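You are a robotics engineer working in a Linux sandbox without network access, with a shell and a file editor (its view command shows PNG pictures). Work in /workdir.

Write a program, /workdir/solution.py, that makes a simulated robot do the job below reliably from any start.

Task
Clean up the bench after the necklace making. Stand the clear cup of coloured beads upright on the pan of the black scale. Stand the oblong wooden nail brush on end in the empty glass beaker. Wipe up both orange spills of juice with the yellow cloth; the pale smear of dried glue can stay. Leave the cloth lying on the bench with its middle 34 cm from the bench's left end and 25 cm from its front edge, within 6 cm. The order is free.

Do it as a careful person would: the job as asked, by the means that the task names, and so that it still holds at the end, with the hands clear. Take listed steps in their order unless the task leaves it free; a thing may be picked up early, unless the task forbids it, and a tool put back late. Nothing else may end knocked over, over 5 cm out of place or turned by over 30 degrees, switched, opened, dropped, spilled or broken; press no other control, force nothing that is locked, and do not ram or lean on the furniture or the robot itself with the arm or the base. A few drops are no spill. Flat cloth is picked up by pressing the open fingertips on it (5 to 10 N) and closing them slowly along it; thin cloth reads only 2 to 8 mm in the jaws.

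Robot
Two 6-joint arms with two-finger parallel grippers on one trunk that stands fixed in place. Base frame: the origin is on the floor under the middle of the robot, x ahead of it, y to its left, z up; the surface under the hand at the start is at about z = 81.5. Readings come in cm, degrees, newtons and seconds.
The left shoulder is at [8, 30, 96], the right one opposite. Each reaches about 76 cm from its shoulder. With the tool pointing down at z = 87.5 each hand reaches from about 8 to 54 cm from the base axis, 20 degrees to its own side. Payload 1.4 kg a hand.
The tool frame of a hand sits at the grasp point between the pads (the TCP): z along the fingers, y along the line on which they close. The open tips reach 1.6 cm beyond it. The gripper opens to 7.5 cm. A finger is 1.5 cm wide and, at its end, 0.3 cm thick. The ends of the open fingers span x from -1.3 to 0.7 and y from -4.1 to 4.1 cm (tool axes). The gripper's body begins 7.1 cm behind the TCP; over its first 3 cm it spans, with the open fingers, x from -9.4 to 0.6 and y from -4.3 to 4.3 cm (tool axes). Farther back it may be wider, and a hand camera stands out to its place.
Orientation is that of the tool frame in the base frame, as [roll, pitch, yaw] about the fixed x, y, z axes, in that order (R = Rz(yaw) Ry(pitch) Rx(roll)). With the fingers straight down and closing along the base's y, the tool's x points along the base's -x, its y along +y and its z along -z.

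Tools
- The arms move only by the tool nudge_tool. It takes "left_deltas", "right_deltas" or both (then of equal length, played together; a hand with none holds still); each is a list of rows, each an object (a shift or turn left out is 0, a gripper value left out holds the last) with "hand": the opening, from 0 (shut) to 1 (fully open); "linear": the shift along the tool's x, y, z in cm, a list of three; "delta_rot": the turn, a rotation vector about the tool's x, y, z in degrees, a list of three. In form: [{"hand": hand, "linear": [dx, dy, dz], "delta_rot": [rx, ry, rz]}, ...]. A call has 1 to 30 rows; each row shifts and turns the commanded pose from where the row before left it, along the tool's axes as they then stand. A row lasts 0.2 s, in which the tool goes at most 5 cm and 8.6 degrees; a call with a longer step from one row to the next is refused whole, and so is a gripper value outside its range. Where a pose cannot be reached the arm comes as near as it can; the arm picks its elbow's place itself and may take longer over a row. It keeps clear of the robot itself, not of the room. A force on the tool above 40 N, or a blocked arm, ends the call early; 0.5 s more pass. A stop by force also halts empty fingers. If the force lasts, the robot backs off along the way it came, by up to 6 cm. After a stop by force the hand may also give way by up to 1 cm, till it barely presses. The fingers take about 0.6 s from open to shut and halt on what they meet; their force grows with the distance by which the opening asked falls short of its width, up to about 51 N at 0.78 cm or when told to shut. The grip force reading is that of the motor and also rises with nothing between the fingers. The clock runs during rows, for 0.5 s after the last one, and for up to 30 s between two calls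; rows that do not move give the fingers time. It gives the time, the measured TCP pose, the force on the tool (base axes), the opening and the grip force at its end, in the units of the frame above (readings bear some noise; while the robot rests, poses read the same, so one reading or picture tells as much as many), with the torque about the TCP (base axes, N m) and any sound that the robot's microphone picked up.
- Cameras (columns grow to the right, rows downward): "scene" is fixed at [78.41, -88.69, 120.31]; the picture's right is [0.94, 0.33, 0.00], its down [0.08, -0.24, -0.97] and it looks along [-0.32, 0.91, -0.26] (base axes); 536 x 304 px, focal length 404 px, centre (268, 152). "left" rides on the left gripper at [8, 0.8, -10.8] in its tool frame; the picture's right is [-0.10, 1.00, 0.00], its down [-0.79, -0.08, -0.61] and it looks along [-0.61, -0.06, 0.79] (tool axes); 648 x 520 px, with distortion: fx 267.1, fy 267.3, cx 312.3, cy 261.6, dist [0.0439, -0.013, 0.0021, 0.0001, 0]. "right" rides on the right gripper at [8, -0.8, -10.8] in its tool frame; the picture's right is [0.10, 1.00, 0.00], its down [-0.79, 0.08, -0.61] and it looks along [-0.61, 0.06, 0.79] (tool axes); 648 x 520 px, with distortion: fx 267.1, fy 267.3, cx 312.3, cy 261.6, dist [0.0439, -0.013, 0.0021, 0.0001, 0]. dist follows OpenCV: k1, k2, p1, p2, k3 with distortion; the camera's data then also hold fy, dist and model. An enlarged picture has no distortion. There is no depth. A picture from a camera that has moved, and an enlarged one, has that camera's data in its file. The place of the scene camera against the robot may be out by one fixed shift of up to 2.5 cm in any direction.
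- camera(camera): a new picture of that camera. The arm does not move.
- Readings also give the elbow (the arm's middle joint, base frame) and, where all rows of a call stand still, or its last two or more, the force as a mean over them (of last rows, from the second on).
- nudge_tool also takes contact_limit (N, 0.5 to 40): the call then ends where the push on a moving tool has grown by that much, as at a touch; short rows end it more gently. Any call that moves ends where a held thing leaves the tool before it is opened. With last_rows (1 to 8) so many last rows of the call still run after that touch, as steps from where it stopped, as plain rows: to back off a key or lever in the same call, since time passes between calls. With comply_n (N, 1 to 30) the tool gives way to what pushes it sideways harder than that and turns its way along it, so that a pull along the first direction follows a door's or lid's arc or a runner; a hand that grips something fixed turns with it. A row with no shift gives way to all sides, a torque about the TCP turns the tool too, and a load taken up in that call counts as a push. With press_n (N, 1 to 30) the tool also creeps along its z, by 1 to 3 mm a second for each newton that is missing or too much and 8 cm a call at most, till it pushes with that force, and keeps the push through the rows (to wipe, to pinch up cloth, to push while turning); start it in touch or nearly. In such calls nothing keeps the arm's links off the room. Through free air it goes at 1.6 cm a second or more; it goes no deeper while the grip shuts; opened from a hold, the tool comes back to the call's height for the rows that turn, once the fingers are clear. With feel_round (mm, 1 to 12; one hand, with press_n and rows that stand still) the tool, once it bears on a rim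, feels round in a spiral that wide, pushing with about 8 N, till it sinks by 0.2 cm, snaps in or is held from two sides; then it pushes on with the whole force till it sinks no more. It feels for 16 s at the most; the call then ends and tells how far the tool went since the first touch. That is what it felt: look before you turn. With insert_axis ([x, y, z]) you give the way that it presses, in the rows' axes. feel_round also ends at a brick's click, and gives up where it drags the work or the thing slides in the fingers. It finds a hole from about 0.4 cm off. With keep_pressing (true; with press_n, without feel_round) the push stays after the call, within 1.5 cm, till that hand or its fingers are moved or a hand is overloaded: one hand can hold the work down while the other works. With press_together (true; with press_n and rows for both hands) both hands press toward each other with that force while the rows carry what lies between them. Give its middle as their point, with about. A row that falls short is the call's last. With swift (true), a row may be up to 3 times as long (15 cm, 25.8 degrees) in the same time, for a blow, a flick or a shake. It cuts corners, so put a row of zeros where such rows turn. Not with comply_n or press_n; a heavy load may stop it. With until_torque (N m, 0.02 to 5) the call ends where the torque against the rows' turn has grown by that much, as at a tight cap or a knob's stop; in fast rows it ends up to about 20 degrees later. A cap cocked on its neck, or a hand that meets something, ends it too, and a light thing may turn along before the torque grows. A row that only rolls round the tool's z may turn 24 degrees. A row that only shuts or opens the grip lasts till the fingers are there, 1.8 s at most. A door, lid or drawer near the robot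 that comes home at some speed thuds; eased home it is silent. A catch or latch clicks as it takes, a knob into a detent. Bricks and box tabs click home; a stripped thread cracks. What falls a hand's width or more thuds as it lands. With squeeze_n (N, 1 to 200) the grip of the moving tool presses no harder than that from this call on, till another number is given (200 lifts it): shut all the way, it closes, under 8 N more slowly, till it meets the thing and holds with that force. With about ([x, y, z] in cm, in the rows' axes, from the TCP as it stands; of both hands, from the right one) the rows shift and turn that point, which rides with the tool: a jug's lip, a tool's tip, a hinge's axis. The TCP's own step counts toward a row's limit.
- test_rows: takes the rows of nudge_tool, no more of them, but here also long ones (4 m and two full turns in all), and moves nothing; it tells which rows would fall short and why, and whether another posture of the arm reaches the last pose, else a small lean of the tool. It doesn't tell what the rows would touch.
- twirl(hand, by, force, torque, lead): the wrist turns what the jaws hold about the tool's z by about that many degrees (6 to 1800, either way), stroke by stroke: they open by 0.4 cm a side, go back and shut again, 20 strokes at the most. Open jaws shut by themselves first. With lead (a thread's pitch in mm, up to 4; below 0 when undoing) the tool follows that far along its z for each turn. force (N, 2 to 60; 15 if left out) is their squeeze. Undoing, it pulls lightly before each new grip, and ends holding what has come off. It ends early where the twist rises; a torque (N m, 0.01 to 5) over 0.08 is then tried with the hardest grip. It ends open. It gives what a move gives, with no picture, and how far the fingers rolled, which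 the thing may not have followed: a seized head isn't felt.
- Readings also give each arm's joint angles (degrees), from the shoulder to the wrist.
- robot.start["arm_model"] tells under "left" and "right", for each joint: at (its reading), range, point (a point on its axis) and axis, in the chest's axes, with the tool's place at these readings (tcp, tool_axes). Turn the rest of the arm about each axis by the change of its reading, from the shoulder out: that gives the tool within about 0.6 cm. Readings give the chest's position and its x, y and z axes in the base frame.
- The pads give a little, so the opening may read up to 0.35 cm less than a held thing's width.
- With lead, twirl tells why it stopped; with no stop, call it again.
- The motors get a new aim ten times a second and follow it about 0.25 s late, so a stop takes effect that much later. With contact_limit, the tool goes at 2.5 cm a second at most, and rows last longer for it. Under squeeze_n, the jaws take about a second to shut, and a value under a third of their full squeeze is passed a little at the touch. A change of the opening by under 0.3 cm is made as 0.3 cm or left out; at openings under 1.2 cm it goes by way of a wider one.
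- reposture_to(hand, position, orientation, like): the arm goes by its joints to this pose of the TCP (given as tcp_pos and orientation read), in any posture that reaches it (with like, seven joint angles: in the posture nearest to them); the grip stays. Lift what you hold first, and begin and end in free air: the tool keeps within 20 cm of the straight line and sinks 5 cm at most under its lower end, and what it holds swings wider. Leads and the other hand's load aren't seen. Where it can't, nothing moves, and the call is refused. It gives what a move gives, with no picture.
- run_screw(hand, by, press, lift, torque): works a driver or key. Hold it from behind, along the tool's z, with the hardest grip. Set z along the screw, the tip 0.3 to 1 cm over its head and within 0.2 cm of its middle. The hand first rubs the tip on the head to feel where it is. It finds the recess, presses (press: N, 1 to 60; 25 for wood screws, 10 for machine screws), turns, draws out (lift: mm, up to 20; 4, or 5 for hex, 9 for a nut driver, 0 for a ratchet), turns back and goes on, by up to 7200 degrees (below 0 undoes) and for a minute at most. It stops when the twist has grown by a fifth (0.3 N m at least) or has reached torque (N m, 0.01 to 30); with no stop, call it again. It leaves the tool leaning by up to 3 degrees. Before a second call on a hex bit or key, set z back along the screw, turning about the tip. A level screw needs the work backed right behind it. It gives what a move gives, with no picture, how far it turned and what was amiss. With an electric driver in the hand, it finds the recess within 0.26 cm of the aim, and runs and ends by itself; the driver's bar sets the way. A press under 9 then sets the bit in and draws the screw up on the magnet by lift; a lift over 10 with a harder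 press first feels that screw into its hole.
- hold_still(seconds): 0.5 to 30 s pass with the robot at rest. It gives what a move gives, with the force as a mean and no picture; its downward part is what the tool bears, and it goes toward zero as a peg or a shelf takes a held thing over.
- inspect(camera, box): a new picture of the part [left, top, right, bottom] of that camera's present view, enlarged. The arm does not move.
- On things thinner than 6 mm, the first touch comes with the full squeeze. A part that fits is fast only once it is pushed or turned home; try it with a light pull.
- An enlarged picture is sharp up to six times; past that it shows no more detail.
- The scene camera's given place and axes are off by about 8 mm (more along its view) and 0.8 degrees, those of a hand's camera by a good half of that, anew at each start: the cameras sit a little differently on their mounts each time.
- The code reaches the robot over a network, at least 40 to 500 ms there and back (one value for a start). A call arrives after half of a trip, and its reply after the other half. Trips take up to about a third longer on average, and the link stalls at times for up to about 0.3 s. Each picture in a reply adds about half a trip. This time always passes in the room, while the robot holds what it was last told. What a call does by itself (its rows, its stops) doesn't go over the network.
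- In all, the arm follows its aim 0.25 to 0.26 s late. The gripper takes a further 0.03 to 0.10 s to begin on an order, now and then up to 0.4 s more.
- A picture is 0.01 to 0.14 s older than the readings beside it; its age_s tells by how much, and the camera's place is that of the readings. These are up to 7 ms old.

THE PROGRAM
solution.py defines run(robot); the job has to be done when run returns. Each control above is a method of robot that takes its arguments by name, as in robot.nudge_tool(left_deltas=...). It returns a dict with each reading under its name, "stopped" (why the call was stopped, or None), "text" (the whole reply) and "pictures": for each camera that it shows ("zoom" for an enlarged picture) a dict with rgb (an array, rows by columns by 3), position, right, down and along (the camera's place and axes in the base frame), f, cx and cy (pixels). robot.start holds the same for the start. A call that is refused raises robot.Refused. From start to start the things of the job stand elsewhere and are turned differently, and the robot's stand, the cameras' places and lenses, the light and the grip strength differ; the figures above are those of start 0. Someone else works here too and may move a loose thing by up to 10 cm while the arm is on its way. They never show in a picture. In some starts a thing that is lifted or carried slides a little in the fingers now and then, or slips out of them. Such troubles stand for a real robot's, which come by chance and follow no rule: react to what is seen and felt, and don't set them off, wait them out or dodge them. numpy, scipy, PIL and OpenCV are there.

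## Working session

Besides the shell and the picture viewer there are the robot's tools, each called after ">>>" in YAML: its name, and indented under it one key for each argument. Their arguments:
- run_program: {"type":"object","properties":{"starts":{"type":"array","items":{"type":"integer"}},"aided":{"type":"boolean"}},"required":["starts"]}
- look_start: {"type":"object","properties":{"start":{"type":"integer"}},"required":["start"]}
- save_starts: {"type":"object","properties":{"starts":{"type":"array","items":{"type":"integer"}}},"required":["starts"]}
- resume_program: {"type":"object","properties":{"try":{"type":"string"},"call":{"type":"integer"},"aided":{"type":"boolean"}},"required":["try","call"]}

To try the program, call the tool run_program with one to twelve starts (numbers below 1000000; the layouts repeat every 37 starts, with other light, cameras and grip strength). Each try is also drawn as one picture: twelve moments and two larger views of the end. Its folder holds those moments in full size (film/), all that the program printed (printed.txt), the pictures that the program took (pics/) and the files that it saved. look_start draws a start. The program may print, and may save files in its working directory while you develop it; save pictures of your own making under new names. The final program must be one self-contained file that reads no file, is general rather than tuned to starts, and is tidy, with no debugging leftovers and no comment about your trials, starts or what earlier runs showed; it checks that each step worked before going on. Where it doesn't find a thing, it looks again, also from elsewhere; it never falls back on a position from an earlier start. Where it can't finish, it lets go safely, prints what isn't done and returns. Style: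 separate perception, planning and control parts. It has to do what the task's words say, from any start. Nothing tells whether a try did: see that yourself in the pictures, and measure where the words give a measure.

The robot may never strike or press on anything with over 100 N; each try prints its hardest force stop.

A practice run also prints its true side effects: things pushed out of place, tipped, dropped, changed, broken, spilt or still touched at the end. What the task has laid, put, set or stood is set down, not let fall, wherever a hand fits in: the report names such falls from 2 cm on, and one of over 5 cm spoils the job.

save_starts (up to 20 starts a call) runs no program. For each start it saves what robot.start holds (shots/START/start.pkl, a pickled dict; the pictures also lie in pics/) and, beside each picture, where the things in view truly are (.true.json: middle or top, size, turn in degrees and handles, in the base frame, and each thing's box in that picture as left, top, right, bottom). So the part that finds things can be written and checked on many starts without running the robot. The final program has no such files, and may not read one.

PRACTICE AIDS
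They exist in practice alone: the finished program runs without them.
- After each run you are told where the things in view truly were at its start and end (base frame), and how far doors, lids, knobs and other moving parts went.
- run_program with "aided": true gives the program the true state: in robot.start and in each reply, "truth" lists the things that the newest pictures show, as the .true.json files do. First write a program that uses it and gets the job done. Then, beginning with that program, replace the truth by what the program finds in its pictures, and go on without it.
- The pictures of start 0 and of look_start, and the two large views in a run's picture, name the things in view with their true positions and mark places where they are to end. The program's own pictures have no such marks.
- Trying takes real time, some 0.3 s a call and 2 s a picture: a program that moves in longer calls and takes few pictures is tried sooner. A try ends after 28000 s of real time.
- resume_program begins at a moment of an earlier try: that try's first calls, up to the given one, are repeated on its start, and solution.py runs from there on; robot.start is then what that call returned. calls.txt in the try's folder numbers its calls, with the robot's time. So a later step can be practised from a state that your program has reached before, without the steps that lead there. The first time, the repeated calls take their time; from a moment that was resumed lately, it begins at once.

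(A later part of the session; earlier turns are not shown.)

```bash
cd /workdir && cat src/p2b_finders.py
```

```text
# ======================================================================================
# Perception: finding the things
# ======================================================================================

def band(value, low, high, soft):
    return ramp(value, low - soft, low) * ramp(value, high + soft, high)


def is_bench(view):
    return ramp(view.saturation, 0.16, 0.10) * ramp(view.value, 0.5, 0.65)


def is_orange(view):
    """The colour shared by the juice and the wooden things."""
    return band(view.hue, 16, 32, 5) * ramp(view.saturation, 0.16, 0.34) * ramp(view.value, 0.1, 0.25)


def is_wood(view):
    """For close views, where pale bristles show beside the wood."""
    return band(view.hue, 16, 32, 5) * ramp(view.saturation, 0.25, 0.45) * ramp(view.value, 0.08, 0.2)


def is_juice(view):
    """Plywood and dried glue are yellower than this."""
    return is_orange(view) * ramp(view.hue, 34.5, 31.5)


def is_cloth(view):
    """Yellow where it is dry, and a deeper orange than the juice where it is wet."""
    return np.maximum(band(view.hue, 37, 52, 5) * ramp(view.saturation, 0.35, 0.55),
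                      band(view.hue, 24, 40, 4) * ramp(view.saturation, 0.55, 0.65))


def is_card(view):
    return band(view.hue, 328, 348, 8) * ramp(view.saturation, 0.12, 0.25) * ramp(view.value, 0.4, 0.6)


def is_black(view):
    return ramp(view.value, 0.72, 0.52) * ramp(view.saturation * view.value, 0.16, 0.10)


def is_bead(hue):
    def feature(view):
        return (band((view.hue - hue + 180) % 360, 167, 193, 8)
                * ramp(view.saturation, 0.17, 0.33) * ramp(view.value, 0.1, 0.2))
    return feature


def log_value(view):
    return np.log(view.value + 0.1)


DARK = np.log(0.55)   # a `log_value` below this is much darker than the bench


def is_glass_edge(view):
    """A thin colourless line: darker than what is behind it, or lighter where that is dark."""
    image = log_value(view)
    closed = cv2.morphologyEx(image, cv2.MORPH_CLOSE, disc(4))
    opened = cv2.morphologyEx(image, cv2.MORPH_OPEN, disc(4))
    return (ramp(np.maximum(closed - image, (image - opened) * (opened < DARK)), 0.12, 0.45)
            * ramp(cv2.blur(view.saturation * view.value, (7, 7)), 0.3, 0.15))


def top_view(views, feature, grid, z):
    """A feature's mean over the views at the height z, near views counting more, and its weight."""
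    points = grid.points(z)
    total, weight = np.zeros((2, *grid.shape), np.float32)
    for view in views:
        pixels = view.project(points)
        share = sample(view.free, pixels) * 900 / np.sum((points - view.camera.p) ** 2, axis=-1)
        total += share * sample(feature(view), pixels)
        weight += share
    return total / (weight + 1e-3), weight


def local_mean(image, kernel):
    kernel = kernel.astype(np.float32)
    return cv2.filter2D(image, -1, kernel / kernel.sum(), borderType=cv2.BORDER_CONSTANT)


def peaks(score, grid, z, count, apart):
    """The places of the highest scores, with their cells, best first."""
    score, points = score.copy(), grid.points(z)
    for _ in range(count):
        cell = np.unravel_index(score.argmax(), score.shape)
        yield points[cell], cell
        score[level_distance(points, points[cell]) < apart] = -np.inf


def rectangles(image, grid, length, width, count):
    """Where a rectangle best fills the image's bright parts: (x, y, heading) and the score."""
    headings, scores = np.arange(0, 180, 10), []
    for angle in headings:
        local = np.abs(grid.offsets(0.6 * length + 3) @ rot(Z, angle)[:2, :2])
        beyond = np.maximum(local[..., 0] - length / 2, local[..., 1] - width / 2)
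        scores.append(local_mean(image, beyond < -0.2)
                      - 0.6 * local_mean(image, (beyond > 0.8) & (beyond < 2.2)))
    best, which = np.max(scores, axis=0), np.argmax(scores, axis=0)
    return [(np.array([*point[:2], headings[which[cell]]]), best[cell])
            for point, cell in peaks(best, grid, 0, count, width)]


def circle(radius, z=0.0, count=36):
    return radius * heading(np.arange(count) * 360 / count) + z * Z


def rounded_block(length, width, bottom, top, corner, edge):
    """Surface points of a block with rounded upright corners and rounded top and bottom edges."""
    around = heading(np.arange(16) * 22.5 + 11.25)
    centres = np.sign(around) * [length / 2 - corner, width / 2 - corner, 0]
    levels = [(edge, bottom), (0.3 * edge, bottom + 0.3 * edge), (0, bottom + edge),
              (0, top - edge), (0.3 * edge, top - 0.3 * edge), (edge, top)]
    return np.concatenate([centres + (corner - inset) * around + z * Z for inset, z in levels])


def falling_edge(profile):
    return profile[:, :-6] - profile[:, 6:]


def any_edge(profile):
    return 4 * np.abs(falling_edge(profile))


def glass_edge(profile):
    wide = np.pad(profile, ((0, 0), (5, 5)), mode="edge")
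    line, (darker, lighter) = wide[:, 8:-8], np.sort([wide[:, :-16], wide[:, 16:]], axis=0)
    return 2.5 * np.maximum(darker - line, (line - lighter) * (darker < DARK))


OUTLINE_SAMPLES = 80


def fit_outline(view, parts, guess, spread, feature, response):
    """Moves convex parts till their outlines lie on the edges in a picture.

    `parts(values)` gives their points. Returns the values, the share of the outline in view that
    found an edge, and the share of it that was in view.
    """
    image, values = feature(view), np.array(guess, float)
    for reach in (1.1, 0.7, 0.45, 0.3):
        matches = [match_outline(view, image, points, reach, response) for points in parts(values)]
        weights = np.concatenate([match[-1] for match in matches])
        if weights.sum() < 8:
            return values, 0.0, 0.0

        def errors(trial):
            return np.concatenate([
                np.sum((view.project(blend @ points) - targets) * normals, axis=1)
                for points, (blend, targets, normals, _) in zip(parts(trial), matches)])

        noise = 0.6 + 4 * reach
        values = least_squares(lambda trial: np.append(
            weights * np.arcsinh(errors(trial) / noise * 2), (trial - guess) / spread),
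            values, x_scale=spread, max_nfev=8).x
    found = weights * (np.abs(errors(values)) < 2.0)
    return values, found.mean(), len(found) / OUTLINE_SAMPLES / len(matches)


def match_outline(view, image, points, reach, response):
    """For spots along a convex part's outline, the strongest edge within `reach` cm across it."""
    pixels = view.project(points)
    hull = cv2.convexHull(pixels.astype(np.float32), returnPoints=False)[:, 0]
    sides = pixels[np.roll(hull, -1)] - pixels[hull]
    run = np.append(0, np.cumsum(np.linalg.norm(sides, axis=1) + 1e-6))
    position = np.interp(np.linspace(0, run[-1], OUTLINE_SAMPLES, endpoint=False), run,
                         np.arange(len(run)))
    side, part = position.astype(int), (position % 1)[:, None]
    pick = np.eye(len(points))
    blend = (1 - part) * pick[hull[side]] + part * pick[np.roll(hull, -1)[side]]
    spots, normals = view.project(blend @ points), unit(sides[side, ::-1] * [1, -1] + 1e-9)
    width = max(reach * view.matrix[0, 0] / np.linalg.norm(points.mean(axis=0) - view.camera.p), 2.5)
    steps = np.arange(-int(2 * width) - 3, int(2 * width) + 4) / 2
    across = spots[:, None] + steps[:, None] * normals[:, None]
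    strength = response(sample(image, across))
    best = (strength * np.exp(-0.5 * (steps[3:-3] / width) ** 2)).argmax(axis=1)
    targets = spots + steps[3 + best, None] * normals
    weights = ramp(strength[np.arange(len(best)), best], 0.1, 0.4)
    seen = sample(view.free, across).min(axis=1) > 0.5
    return blend[seen], targets[seen], normals[seen], weights[seen]


def on_bench(values):
    """The pose of a thing from x, y, heading and, if given, a rise over the bench's given height."""
    rise = values[3] if len(values) > 3 else 0.0
    return Pose(at_height(values, BENCH_Z + rise), rot(Z, values[2]))


def clearest(views, point, reach, count=3):
    """The views that show the surroundings of a point largest and least hidden."""
    around = point + np.concatenate([circle(reach, count=12), circle(reach / 2, count=6)])
    return sorted(views, key=lambda view: -view.sees(around).mean() ** 3
                  / np.linalg.norm(point - view.camera.p))[:count]


def find_bench(views, grid):
    """The x of the bench's front edge and the y of its left end."""
    bare, weight = top_view(views, is_bench, grid, BENCH_Z)
    seen = (weight > 0.05).astype(np.float32)

    def step(rows, axis, sense):
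        profile = (bare * seen)[rows].sum(axis=1 - axis) / (seen[rows].sum(axis=1 - axis) + 5)
        known = seen[rows].sum(axis=1 - axis) > 10
        cells = int(3 / grid.cell)
        ahead = np.convolve(profile, np.repeat([sense, -sense], cells) / cells, "same")
        ahead *= np.convolve(known, np.ones(2 * cells), "same") == 2 * cells
        strong = np.flatnonzero(ahead > max(0.35, 0.6 * ahead.max()))
        if not len(strong):
            return None
        outermost = strong[0] if sense > 0 else strong[-1]
        near = np.arange(len(ahead))[max(outermost - cells, 0):outermost + cells]
        return near[ahead[near].argmax()] - 0.5

    front = step(slice(None), 0, 1)
    if front is None:
        return None
    left = step(slice(int(front + 1 / grid.cell), int(front + 30 / grid.cell)), 1, -1)
    return None if left is None else grid.place([front, left], BENCH_Z)


def find_scale(views, grid):
    """The pose of the scale; its x runs along the long side, away from the display."""
    black, _ = top_view(views, is_black, grid, BENCH_Z + SCALE_HEIGHT)
    (guess, score), = rectangles(black, grid, SCALE_LENGTH, SCALE_WIDTH, 1)
    if score < 0.5:
        return None
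    body = rounded_block(SCALE_LENGTH, SCALE_WIDTH, 0, SCALE_HEIGHT, 1.5, 0.1)
    fits = [fit_outline(view, lambda v: [on_bench(v).apply(body)], guess, np.array([1.0, 1.0, 6.0]),
                        is_black, falling_edge) for view in clearest(views, on_bench(guess).p, 11)]
    good = [values for values, found, seen in fits if found > 0.45 and seen > 0.5]
    if not good:
        return None
    values = np.median(good, axis=0)
    ends = [[(sign * x, y, 0) for x in (6.5, 7.5, 8.5, 9.5) for y in (-2, -1, 0, 1, 2)]
            for sign in (1, -1)]
    ahead, behind = grid.read(black, on_bench(values).apply(ends)).mean(axis=1)
    return on_bench(values + [0, 0, 180 * (ahead < behind)])


def scale_is_at(view, scale):
    """Whether each side of the scale that is in view has black within it and none beyond."""
    half, black = np.array([SCALE_LENGTH, SCALE_WIDTH, 0]) / 2, is_black(view)
    for outward in (X, Y, -X, -Y):
        side = half * (outward + np.outer(np.linspace(-0.8, 0.8, 17), np.cross(Z, outward)))
        pairs = scale.apply([side + step * outward + SCALE_HEIGHT * Z for step in (-3, 3)])
        within, beyond = sample(black, view.project(pairs))
        seen = view.sees(pairs).min(axis=0) > 0.5
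        if seen.sum() > 5 and np.mean((within - beyond)[seen]) < 0.25:
            return False
    return True


def find_cup(views, grid, floor=BENCH_Z):
    """The middle of the cup's foot: where red, yellow and blue beads lie side by side."""
    level = floor + 0.7 * BEAD_LEVEL
    within = np.linalg.norm(grid.offsets(3), axis=-1) < 3
    colours = [top_view(views, is_bead(hue), grid, level)[0] for hue in (0, 48, 220)]
    score = np.cbrt(np.prod([local_mean(c, within).clip(0, 0.12) for c in colours], axis=0))
    (point, cell), = peaks(score, grid, level, 1, 0)
    if score[cell] < 0.055:
        return None
    points = grid.points(level)
    for _ in range(3):
        weight = np.sum(colours, axis=0) * (level_distance(points, point) < 4)
        point = np.tensordot(weight, points, 2) / weight.sum()
    rim = circle(CUP_RIM_RADIUS - 0.07, CUP_HEIGHT)
    wall = np.concatenate([circle(CUP_FOOT_RADIUS, 0.1), rim])
    values, _, _ = fit_outline(
        clearest(views, point + 3 * Z, 4)[0],
        lambda v: [at_height(v, floor) + part for part in (wall, rim)],
        point[:2], np.array([0.3, 0.3]), log_value, any_edge)
    return at_height(values, floor)


BEAKER_RIM = circle(BEAKER_RADIUS - 0.03)


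def find_beaker(views, grid, cup=None):
    """The middle of the beaker's rim. Its height is judged from its size in the picture."""
    beside = np.abs(np.linalg.norm(grid.offsets(5.5), axis=-1) - BEAKER_RADIUS)
    rims = []
    for z in BENCH_Z + BEAKER_HEIGHT + np.array([0, 1.2, -1.2]):
        edges = cv2.dilate(top_view(views, is_glass_edge, grid, z)[0], disc(0.4 / grid.cell))
        score = local_mean(edges, beside < 0.25) - local_mean(edges, np.abs(beside - 1.4) < 0.3)
        if cup is not None:
            score[level_distance(grid.points(z), cup) < 4] = 0
        rims += [fit_rim(clearest(views, point, 4), point) for point, _ in peaks(score, grid, z, 3, 2)]
    share, middle = max(rims, key=lambda rim: rim[0])
    return middle if share > 0.5 else None


def fit_rim(views, guess):
    """How well a rim near the guess shows in these views on average, and its middle in the best."""
    fits = [fit_outline(view, lambda v: [v + BEAKER_RIM], guess, np.array([1.0, 1.0, 0.25]),
                        log_value, glass_edge) for view in views]
    shares = [found * min(seen / 0.75, 1) * (np.linalg.norm(middle - guess) < 2)
              for middle, found, seen in fits]
    return np.mean(shares), fits[np.argmax(shares)][0]


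def beaker_is_at(view, beaker):
    """Whether the part of the rim that should be in view shows there."""
    *_, found = match_outline(view, log_value(view), beaker + BEAKER_RIM, 0.75, glass_edge)
    return len(found) < 6 or found.mean() > 0.55


def shows_wood_in(views, beaker):
    """Whether the views agree that the end of something wooden stands within the beaker's rim."""
    grid = Grid.around(beaker, BEAKER_RADIUS, 0.2)
    wood, _ = top_view(clearest(views, beaker, 4, 4), is_orange, grid, beaker[2] - 0.8)
    end = local_mean(wood, np.linalg.norm(grid.offsets(0.8), axis=-1) < 0.8)
    return end[level_distance(grid.points(0), beaker) < BEAKER_RADIUS - 0.7].max() > 0.7


BRUSH_WOOD = rounded_block(BRUSH_LENGTH, BRUSH_WIDTH, BRUSH_HEIGHT / 2 - BRUSH_BLOCK,
                           BRUSH_HEIGHT / 2, 1.3, 0.4)
BRUSH_BODY = rounded_block(BRUSH_LENGTH, BRUSH_WIDTH, -BRUSH_HEIGHT / 2, BRUSH_HEIGHT / 2, 1.3, 0.4)
WOOD_MIDDLE = BRUSH_WOOD.mean(axis=0)
WOOD_CORE = WOOD_MIDDLE + (BRUSH_WOOD - WOOD_MIDDLE) * [0.8, 0.6, 0.3]
BRISTLE_CORE = WOOD_CORE - BRUSH_HEIGHT / 2 * Z


def mean_at(views, feature, points):
    """A feature's mean at some points, over all the views that show them."""
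    seen = np.array([view.sees(points) for view in views])
    values = np.array([sample(feature(view), view.project(points)) for view in views])
    return np.sum(seen * values) / (seen.sum() + 1)


def find_lying_brush(views, grid, expected=None):
    """The pose of the lying brush: its middle, with x along it and z out of its wooden back."""
    def lying(values, roll):
        axes = rot(X, roll)
        return on_bench(values).times(Pose(at_height(-axes @ WOOD_MIDDLE, BRUSH_HEIGHT / 2), axes))

    wood, _ = top_view(views, is_orange, grid, BENCH_Z + 2.2)
    guesses = [guess for guess, score in rectangles(wood, grid, BRUSH_LENGTH, BRUSH_WIDTH, 3)
               if score > 0.3]
    if expected is not None:
        guesses += [np.append(expected.apply(WOOD_MIDDLE + step * X)[:2], bearing(expected.R[:, 0]))
                    for step in (0, 1, -1)]
    guesses = [(guess, view) for guess in guesses for view in clearest(views, lying(guess, 0).p, 6, 2)]
    best, best_share = [], 0.55
    for roll in (0, 90, 180):
        for guess, view in guesses:
            values, found, seen = fit_outline(
                view, lambda v: [lying(v, roll).apply(BRUSH_WOOD)], np.append(guess, 0),
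                np.array([1.0, 1.0, 15.0, 0.15]), is_orange, falling_edge)
            share = found * min(seen / 0.7, 1) - 0.1 * (roll != 0)
            if share > best_share and abs(values[3]) < 1.2:
                best, best_share = [lying(values[:3], side * roll) for side in (1, -1)], share
        if best_share > 0.75:
            break
    return max(best, key=lambda pose: mean_at(views, is_black, pose.apply(BRISTLE_CORE)), default=None)


def wooden_columns(views, grid, levels, count):
    """Places where wood shows from every side within each (height, radius) of `levels`."""
    score = np.mean([local_mean(top_view(views, is_orange, grid, BENCH_Z + z)[0],
                                np.linalg.norm(grid.offsets(radius), axis=-1) < radius)
                     for z, radius in levels], axis=0)
    return [point for point, cell in peaks(score, grid, BENCH_Z, count, 2.0) if score[cell] > 0.7]


def bare_back_share(views, brush):
    """How much more plain wood the views show on the brush's back than on its bristle side."""
    face = np.array([(x, y, 0) for x in np.linspace(-3.3, 3.3, 12) for y in (-0.7, 0, 0.7)])
    shares = []
    for sense, z in ((1, BRUSH_HEIGHT / 2), (-1, BRUSH_HEIGHT / 2 - BRUSH_BLOCK)):
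        points = brush.apply(face + z * Z)
        weights = [view.sees(points) * max(sense * unit(brush.local(view.camera.p))[2], 0) ** 2
                   for view in views]
        wood = [sample(is_wood(view), view.project(points)) for view in views]
        shares.append((np.sum(np.multiply(weights, wood)) + 0.7) / (np.sum(weights) + 1))
    return shares[0] - shares[1]


def find_standing_brush(views, grid):
    """The pose of the brush, with x up, if it stands on end: upright or propped on its bristles."""
    def standing(values):
        x, y, yaw, lean, rise = values
        axes = rot(Z, yaw) @ rot(Y, lean - 90)
        upper_part = np.array([x, y, BENCH_Z + 7 + rise])
        return Pose(upper_part - axes @ (WOOD_MIDDLE + 2.2 * X), axes)

    fits = [fit_outline(view, lambda v: [standing(v).apply(BRUSH_WOOD)], [*spot[:2], yaw, 15, 0],
                        np.array([1.0, 1.0, 20.0, 8.0, 0.15]), is_orange, falling_edge)
            for spot in wooden_columns(views, grid, ((8.3, 0.8), (7, 0.8), (5.7, 0.8)), 3)
            for view in clearest(views, spot + 5 * Z, 4, 2) for yaw in range(0, 360, 60)]
    fits = [(found * min(seen / 0.7, 1), values) for values, found, seen in fits]
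    share, values = max(fits, key=lambda fit: fit[0], default=(0, None))
    if share < 0.7:
        return None
    if values[3] / 25 + bare_back_share(views, standing(values)) < 0:
        values = values * [1, 1, 1, -1, 1] + [0, 0, 180, 0, 0]
    return standing(values)


def find_brush(views, grid):
    """The pose of the brush, lying or standing. One view can mistake these, but not all of them."""
    poses = [find(views, grid) for find in (find_lying_brush, find_standing_brush)]
    return max((pose for pose in poses if pose is not None),
               key=lambda pose: mean_at(views, is_orange, pose.apply(WOOD_CORE)), default=None)


def find_held_brush(view, expected, wood):
    """The pose in the tool frame that fits the points `wood`, near the expected one, or None."""
    grasp = expected.inverse()

    def held(values):
        return Pose(grasp.p + values[:3],
                    grasp.R @ Rotation.from_rotvec(values[3:], degrees=True).as_matrix()).inverse()

    upward = grasp.R @ unit(view.tool.R[2] * [1, 0, 1])
    fits = [fit_outline(view, lambda v: [view.tool.apply(held(v).apply(wood))],
                        np.append(slide * upward, swing * Y),
                        np.array([0.5, 0.1, 0.5, 0.7, 5.0, 0.7]), is_wood, falling_edge)
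            for swing in (0, 12, -12) for slide in (0, 1, 2)]
    shares = [found * min(seen / 0.4, 1) for _, found, seen in fits]
    first = next(i for i, share in enumerate(shares) if share > max(shares) - 0.06)
    return held(fits[first][0]) if shares[first] > 0.55 else None


def find_stamp(views, grid):
    """The pose of the stamp, which shows by its wooden knob."""
    knobs = wooden_columns(views, grid, ((6.3, 1.6), (4.8, 1.1), (3.3, 0.7)), 1)
    if not knobs:
        return None
    knob = knobs[0]
    near = Grid.around(knob, 8, 0.25)
    foot = cv2.erode(top_view(views, is_orange, near, BENCH_Z + STAMP_FOOT[2])[0], disc(1))
    headings = np.arange(0, 180, 15)
    spots = np.array([(x, y, 0) for x in (-2.6, -2, 2, 2.6) for y in (-0.8, 0, 0.8)])
    cover = [near.read(foot, knob + spots @ rot(Z, angle).T).mean() for angle in headings]
    return on_bench([*knob[:2], headings[np.argmax(cover)]])


def patches(mask, grid):
    """The connected patches of a mask in a top view, as arrays of points, largest first."""
    count, labels = cv2.connectedComponents(mask.astype(np.uint8))
    return sorted((grid.place(np.argwhere(labels == k), BENCH_Z) for k in range(1, count)),
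                  key=len, reverse=True)


def find_spills(views, grid):
    """The points of the two orange puddles. Unlike wood, they blur in a top view above the bench."""
    low, high = (top_view(views, is_juice, grid, BENCH_Z + z)[0] for z in (0, 2.5))
    flat = local_mean(low ** 3 - high ** 3, np.linalg.norm(grid.offsets(5), axis=-1) < 5)
    wide = cv2.morphologyEx((low > 0.55).astype(np.uint8), cv2.MORPH_OPEN, disc(1.3 / grid.cell))
    spills = sorted((patch for patch in patches(wide, grid) if 7 < len(patch) * grid.cell ** 2 < 45),
                    key=lambda patch: -grid.read(flat, patch).mean())
    return np.concatenate(spills[:2]) if len(spills) >= 2 else None


def find_sheet(views, grid, feature, z):
    """The points of the bench that a large flat thing of one colour covers."""
    mask = (top_view(views, feature, grid, z)[0] > 0.5).astype(np.uint8)
    found = patches(cv2.morphologyEx(mask, cv2.MORPH_CLOSE, disc(0.7 / grid.cell)), grid)
    return found[0] if found and len(found[0]) * grid.cell ** 2 > 50 else None


def find_cloth(views, grid):
    return find_sheet(views, grid, is_cloth, BENCH_Z + 0.4)


def find_card(views, grid):
    return find_sheet(views, grid, is_card, BENCH_Z)


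def warmth(view):
    """How far the colour leans from grey towards orange; pink does not count."""
    red, green, blue = cv2.split(cv2.GaussianBlur(view.balanced, (0, 0), 0.7))
    return np.minimum(red - blue, 3 * (green - blue) + 0.05) / (red + blue + 0.1)


def find_juice(view, grid, cloth, spills, earlier):
    """The points that show juice, and those of `earlier` that the cloth or anything else hides.

    Specks that the cloth has smeared about are as pale as the glue, but much smaller.
    """
    points = grid.points(BENCH_Z)
    plain, weight = top_view([view], is_juice, grid, BENCH_Z)
    tint, _ = top_view([view], warmth, grid, BENCH_Z)
    bare = (weight > 0.05) & (cKDTree(cloth).query(points, distance_upper_bound=1.2)[0] > 1.2)
    tint -= np.median(tint[bare])
    _, labels, stats, _ = cv2.connectedComponentsWithStats((tint > 0.045).astype(np.uint8))
    specks = (tint > 0.08) & (stats[labels, cv2.CC_STAT_AREA] * grid.cell ** 2 < 6)
    near = cKDTree(spills).query(points)[0] < 4
    hidden = grid.read(bare.astype(np.float32), earlier) < 0.5
    return np.concatenate([points[bare & near & (specks | (plain > 0.4))], earlier[hidden]])
```

```bash
cd /workdir && cat src/p4_control.py && cat src/p2a_views.py
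```

```text
# ======================================================================================
# Control: moving an arm and its hand
# ======================================================================================

FAST, CARRY, SLOW, WIPE, CREEP = 3.6, 1.8, 1.0, 0.6, 0.4   # cm in a row of 0.2 s
MOST_ROWS = 30


class Link:
    """The robot and its newest readings."""

    def __init__(self, robot):
        self.robot, self.state = robot, robot.start

    def call(self, name, **arguments):
        try:
            reply = getattr(self.robot, name)(**arguments)
        except self.robot.Refused as refusal:
            raise Trouble(f"the robot refused a move: {refusal}") from refusal
        if "time" in reply:
            self.state = reply
        return reply


def paced(model, path, speed):
    """Postures along a path, one for each row, starting and stopping softly."""
    poses = model.read_pose(path)
    turns = Rotation.from_matrix(poses.R)
    effort = np.maximum(np.linalg.norm(np.diff(poses.p, axis=0), axis=1) / speed,
                        np.degrees((turns[:-1].inv() * turns[1:]).magnitude()) / min(4 * speed, 7.5))
    run = np.append(0, np.cumsum(effort + 1e-6))
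    count = int(np.ceil(run[-1])) + 2
    shares = np.minimum(np.minimum(np.arange(count), np.arange(count)[::-1]) / 3 + 1 / 3, 1)
    marks = np.append(0, np.cumsum(shares)) * run[-1] / shares.sum()
    return np.stack([np.interp(marks, run, joint) for joint in path.T], axis=1)


@dataclass
class Load:
    """A thing in the hand."""

    name: str
    points: np.ndarray   # its surface, in its own frame
    held: Pose           # its pose in the tool frame
    home: Pose           # its pose before it was lifted
    width: float         # the opening that it gave
    release: float       # the opening that lets it go


class Arm:
    """Moves one arm by true poses. Rows are relative, so each move starts from the readings."""

    def __init__(self, link, side):
        self.link, self.side = link, side
        self.model = ArmModel(side, link.state)
        self.load = None

    def reading(self, name):
        return self.link.state[f"{self.side}_{name}"]

    @property
    def joints(self):
        return np.delete(self.reading("joint angles"), 2)

    @property
    def tool(self):
        return self.model.true_pose(self.joints)

    @property
    def opening(self):
        return self.reading("gripper_width")

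    @property
    def carried(self):
        """The points of the load in the tool frame."""
        return self.load and self.load.held.apply(self.load.points)

    def can_reach(self, pose):
        return self.model.slack(self.model.joints_for(pose)) > 2

    def has_load(self):
        return self.load is not None and self.opening > 0.45 * self.load.width

    def nudge(self, rows, **options):
        """Sends rows in one call. Returns why they were cut short, or None."""
        reply = self.link.call("nudge_tool", **options, **{f"{self.side}_deltas": rows})
        return reply["stopped"] or next((key for key in reply if "out of reach" in key), None)

    def play(self, rows, **options):
        for first in range(0, len(rows), MOST_ROWS):
            stop = self.nudge(rows[first:first + MOST_ROWS], **options)
            if stop:
                raise Trouble(f"the {self.side} arm stopped: {stop}")
            if self.load is not None and not self.has_load():
                raise Trouble(f"the {self.load.name} has left the fingers")

    def follow(self, legs, speed):
        """Goes along legs of joint postures, the first of which begins where the arm is."""
        rows = []
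        for leg in legs:
            if not np.isfinite(leg).all() or self.model.slack(leg[-1]) < -1:
                raise Trouble(f"the {self.side} arm cannot reach there")
            poses = self.model.read_pose(paced(self.model, leg, speed))
            rows += [{"linear": poses[i].local(poses.p[i + 1]).tolist(),
                      "delta_rot": poses[i].turn_to(poses[i + 1]).tolist()}
                     for i in range(len(poses.p) - 1)]
        self.play(rows)

    def travel(self, goal, obstacles, speed=FAST):
        """Goes to a posture or pose by a route that keeps clear of the obstacles."""
        q = self.model.joints_for(goal) if isinstance(goal, Pose) else goal
        if self.model.slack(q) < 0:
            raise Trouble(f"the {self.side} arm cannot reach there")
        if np.abs(q - self.joints).max() > 1.5:
            legs = plan_route(self.model, self.joints, q, self.opening, obstacles, self.carried)
            self.follow(legs, speed)

    def carry(self, goal, obstacles):
        """Takes the load to a pose, level and low. All but the cup may go another way if need be."""
        legs = plan_level_route(self.model, self.tool, goal, self.opening, obstacles, self.carried)
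        if legs is not None:
            self.follow(legs, SLOW)
        elif self.load.name != "cup":
            self.travel(goal, obstacles, CARRY)
        else:
            raise Trouble("no free way for the cup")

    def glide(self, *poses, speed=SLOW):
        """Goes through the poses in straight lines, without a stop."""
        lines = [straight_line(self.model, a, b) for a, b in zip([self.tool, *poses], poses)]
        self.follow([np.concatenate(lines)], speed)

    def settle(self, pose, speed=SLOW, within=0.2):
        """Goes straight to a pose and takes out what the soft joints leave of the way."""
        for _ in range(4):
            tool = self.tool
            miss = np.linalg.norm(pose.p - tool.p)
            if miss < within and np.linalg.norm(tool.turn_to(pose)) < 1.2:
                return
            self.glide(pose, speed=speed)
        if np.linalg.norm(pose.p - self.tool.p) > 1.0:
            raise Trouble(f"something holds the {self.side} hand back")

    def rise(self, height):
        """Lifts the hand as far as it can, leaning it or shifting it to keep it in reach."""
        tool = self.tool
        inward = unit((self.model.base - tool.p) * [1, 1, 0])
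        for share, lean, back in zip(*choices((1, 0.7, 0.4), (0, 8, -8, 16, 24), (0, 3))):
            pose = Pose(tool.p + share * height * Z + back * inward,
                        rot(np.cross(Z, inward), lean) @ tool.R)
            if self.can_reach(pose):
                self.glide(pose, speed=CARRY)
                return

    def draw_back(self, length, height):
        """Draws the fingers back along themselves, then on and up as far as that is in reach."""
        tool = self.tool
        ends = [tool.backed(3 + share * (length - 3)).shifted(rise * height * Z)
                for share, rise in zip(*choices((1, 0.6, 0.3), (1, 0.6, 0.3)))]
        self.glide(tool.backed(3).shifted(Z), *[end for end in ends if self.can_reach(end)][:1])

    def jaw_rows(self, width, steps):
        widths = np.linspace(self.opening, width, steps + 1)[1:]
        return [{"hand": float(np.clip(w / FULL_OPENING, 0, 1))} for w in widths] + [{}, {}]

    def open(self, width, steps=1):
        self.load = None
        if abs(width - self.opening) > 0.3:
            self.play(self.jaw_rows(width, steps))

    def grip(self, force):
        self.play(self.jaw_rows(0, 1), squeeze_n=force)

    def pinch(self):
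        """Presses the open fingertips on the cloth just under them, draws them together and lifts."""
        self.play([{}] * 8, press_n=7)
        for steps in (12, 4, 3):   # folds that give way between the fingers end the call early
            if not self.nudge(self.jaw_rows(0, steps), press_n=7, squeeze_n=50):
                break
        pressed = self.tool.p[2]
        for _ in range(8):
            self.glide(self.tool.backed(1.0))
            if self.tool.p[2] > pressed + 0.4:
                return

    def look(self):
        picture = self.link.call("camera", camera=self.side)["pictures"][self.side]
        return View(picture, self.model, self.joints, self.opening)


# ======================================================================================
# Perception: pictures and where they were taken from
# ======================================================================================

def sample(image, pixels):
    """Bilinear values of an image at pixel positions (..., 2)."""
    flat = np.asarray(pixels, np.float32).reshape(-1, 2)
    padded = np.resize(flat, (len(flat) // 1000 + 1, 1000, 2))
    values = cv2.remap(image, padded, None, cv2.INTER_LINEAR).reshape(-1, *image.shape[2:])
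    return values[:len(flat)].reshape(*pixels.shape[:-1], *image.shape[2:])


def disc(radius):
    return cv2.getStructuringElement(cv2.MORPH_ELLIPSE, (2 * int(radius) + 1,) * 2)


def ramp(value, zero, one):
    return np.clip((value - zero) / (one - zero), 0, 1).astype(np.float32)


class View:
    """One picture of a hand camera. Its place follows the present calibration of its arm."""

    def __init__(self, picture, model, joints, opening):
        self.model, self.joints, self.opening = model, joints, opening
        self.rgb = picture["rgb"]
        self.hand = [*finger_corners(opening), GRIPPER_BODY]
        self.matrix = np.array([[picture["f"], 0, picture["cx"]],
                                [0, picture.get("fy", picture["f"]), picture["cy"]], [0, 0, 1]])
        self.distortion = np.array(picture.get("dist", np.zeros(5)), float)
        axes = Rotation.from_matrix(np.transpose([picture[k] for k in ("right", "down", "along")]))
        self.mount = model.read_pose(joints).inverse().times(
            Pose(np.array(picture["position"]), axes.as_matrix()))
        self.relocate()
        self.lines = self.straight_edges()

    def relocate(self):
        self.tool = self.model.true_pose(self.joints)
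        self.camera = self.tool.times(self.mount.shifted(self.model.camera_shift))
        self.free = 1 - self.silhouette([self.tool.apply(part) for part in self.hand], 5)
        self.balanced = (self.rgb / self.model.grey).astype(np.float32)
        self.hue, self.saturation, self.value = cv2.split(
            cv2.cvtColor(cv2.GaussianBlur(self.balanced, (0, 0), 0.7), cv2.COLOR_RGB2HSV))

    def sees(self, points):
        return sample(self.free, self.project(points))

    def project(self, points):
        local = self.camera.local(points)
        depth = np.maximum(local[..., 2], 1e-3)
        x, y = np.clip(local[..., 0] / depth, -9, 9), np.clip(local[..., 1] / depth, -9, 9)
        r2 = np.minimum(x * x + y * y, 3.5)
        k1, k2, p1, p2, k3 = self.distortion
        gain = 1 + r2 * (k1 + r2 * (k2 + r2 * k3))
        return np.stack([x * gain + 2 * p1 * x * y + p2 * (r2 + 2 * x * x),
                         y * gain + 2 * p2 * x * y + p1 * (r2 + 2 * y * y)],
                        axis=-1) * np.diag(self.matrix)[:2] + self.matrix[:2, 2]

    def rays(self, pixels):
        """Unit lines of sight in the camera's axes."""
        flat = cv2.undistortPoints(np.reshape(pixels, (-1, 1, 2)).astype(float),
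                                   self.matrix, self.distortion)
        return unit(np.insert(flat, 2, 1, axis=-1)).reshape(*np.shape(pixels)[:-1], 3)

    def onto(self, pixels, z):
        """Where the lines of sight meet the height z; NaN where they do not."""
        rays = self.rays(pixels) @ self.camera.R.T
        fall = np.where(rays[..., 2:] < -0.05, rays[..., 2:], np.nan)
        return self.camera.p + rays * (z - self.camera.p[2]) / fall

    def silhouette(self, parts, margin):
        """Mask of convex parts, each given by its corners, widened by `margin` pixels."""
        mask = np.zeros(self.rgb.shape[:2], np.uint8)
        for corners in parts:
            if self.camera.local(corners)[:, 2].min() > 0.5:
                cv2.fillConvexPoly(mask, cv2.convexHull(self.project(corners).astype(np.int32)), 1)
        return cv2.dilate(mask, disc(margin)).astype(np.float32)

    def straight_edges(self):
        """End pixels of the long straight edges, without those of the hand and the cloth."""
        grey = (255 * (cv2.cvtColor(self.rgb, cv2.COLOR_RGB2GRAY) / 255) ** 0.7).astype(np.uint8)
        found = cv2.createLineSegmentDetector().detect(grey)[0]
        ends = np.zeros((0, 2, 2)) if found is None else found.reshape(-1, 2, 2).astype(float)
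        yellow = cv2.inRange(cv2.cvtColor(self.rgb, cv2.COLOR_RGB2HSV), (17, 140, 50), (29, 255, 255))
        usable = cv2.erode(self.free, disc(10)) * (cv2.dilate(yellow, disc(3)) == 0)
        along = np.linspace(ends[:, 0], ends[:, 1], 7, axis=1)
        return ends[(np.linalg.norm(ends[:, 0] - ends[:, 1], axis=1) > 18)
                    & (sample(usable, along).mean(axis=1) > 0.7)]


def hide(views, parts):
    """Leaves convex parts out of all later searches in these pictures."""
    for view in views:
        view.free = view.free * (1 - view.silhouette(parts, 5))


def calibrate_joints(model, views):
    """Finds an arm's joint offsets: the room's edges must run along the base frame's axes."""
    owner = np.concatenate([np.full(len(view.lines), i) for i, view in enumerate(views)])
    rays = np.concatenate([view.rays(view.lines) @ view.mount.R.T for view in views])
    length = np.concatenate([np.linalg.norm(np.diff(view.lines, axis=1)[:, 0], axis=1)
                             for view in views])
    normals, middles = unit(np.cross(rays[:, 0], rays[:, 1])), unit(rays.sum(axis=1))
    joints = np.array([view.joints for view in views])
    noise = np.radians(0.3) + 0.5 / length
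    spread = np.array([1.0, 3.0, 1.5, 3.5])

    def misfit(guess):
        axes = model.read_pose(joints + np.insert(guess, 1, [0, 0])).R[owner]
        slant = np.einsum("nij,nj->ni", axes, normals)
        aside = np.sqrt(np.maximum(1 - np.einsum("nij,nj->ni", axes, middles) ** 2, 0.04))
        return np.abs(slant / aside).min(axis=1)

    def residuals(guess, width):
        error = misfit(guess) / (noise + np.radians(width))
        return np.append(2 * np.sqrt(1 - np.exp(-error ** 2 / 4) + 1e-9), guess / spread)

    grid = [np.array([0, pitch, 0, roll], float)
            for pitch in np.arange(-7.5, 8, 1.5) for roll in np.arange(-9, 10, 1.5)]
    guess = min(grid, key=lambda g: np.sum(residuals(g, 1.2) ** 2))
    for width in (1.0, 0.4, 0.0):
        guess = least_squares(residuals, guess, args=(width,), max_nfev=30).x
    model.set_offset(np.insert(guess, 1, [0, 0]))
    for view in views:
        view.relocate()


def calibrate_mount(model, views):
    """Finds where the camera sits on the open hand, from the fingertips in its pictures."""
    brightest = np.max([cv2.GaussianBlur(view.rgb.max(axis=2), (3, 3), 0) for view in views], axis=0)
    view = views[-1]
    tips = np.array([(0.5, side * (view.opening / 2 + 0.2), 1.57) for side in (-1, 1)])
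    seen = []
    for column, row in view.project(view.tool.apply(tips)).astype(int):
        patch = brightest[row - 30:row + 45, column - 35:column + 35]
        dark = patch < (np.percentile(patch, 3) + np.median(patch[:10])) / 2
        _, labels, stats, _ = cv2.connectedComponentsWithStats(dark.astype(np.uint8))
        if len(stats) < 2:
            return
        rows, columns = np.nonzero(labels == 1 + stats[1:, cv2.CC_STAT_AREA].argmax())
        end = rows <= rows.min() + 1
        seen.append((columns[end].mean() + column - 35, rows.min() - 0.5 + row - 30))

    def residuals(shift):
        error = view.project(view.tool.apply(tips + model.camera_shift - shift)) - seen
        return np.append(error / 0.7, shift / 0.4)

    fit = least_squares(residuals, np.zeros(3))
    if np.abs(fit.fun).max() < 5:
        model.camera_shift = fit.x
    for view in views:
        view.relocate()


def calibrate_colour(model, views):
    """Takes the bare bench top as the camera's neutral grey."""
    spots = Grid((24, -60), (60, 60), 1.0).points(BENCH_Z)
    colours = np.concatenate([sample(view.rgb, view.project(spots))[view.sees(spots) > 0.5]
                              for view in views]).astype(float)
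    colours = colours[(colours.min(axis=1) > 0.78 * colours.max(axis=1)) & (colours[:, 1] > 70)]
    model.grey = np.median(colours, axis=0)
    for view in views:
        view.relocate()


class Grid:
    """A top view of a rectangle of the bench; rows run along x and columns along y."""

    def __init__(self, low, high, cell):
        self.low, self.cell = np.array(low[:2], float), cell
        self.shape = tuple(np.ceil((np.array(high[:2]) - self.low) / cell).astype(int))

    @classmethod
    def around(cls, points, reach, cell):
        points = np.atleast_2d(points)
        return cls(points.min(axis=0) - reach, points.max(axis=0) + reach, cell)

    def place(self, cells, z):
        return np.insert(self.low + np.asarray(cells) * self.cell, 2, z, axis=-1)

    def points(self, z):
        return self.place(np.moveaxis(np.indices(self.shape), 0, -1), z)

    def read(self, image, points):
        return sample(image, ((points[..., :2] - self.low) / self.cell)[..., ::-1])

    def offsets(self, reach):
        """Level offsets of the cells of a square kernel from its middle."""
        count = int(reach / self.cell) + 1
        return (np.moveaxis(np.indices((2 * count + 1,) * 2), 0, -1) - count) * self.cell
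```

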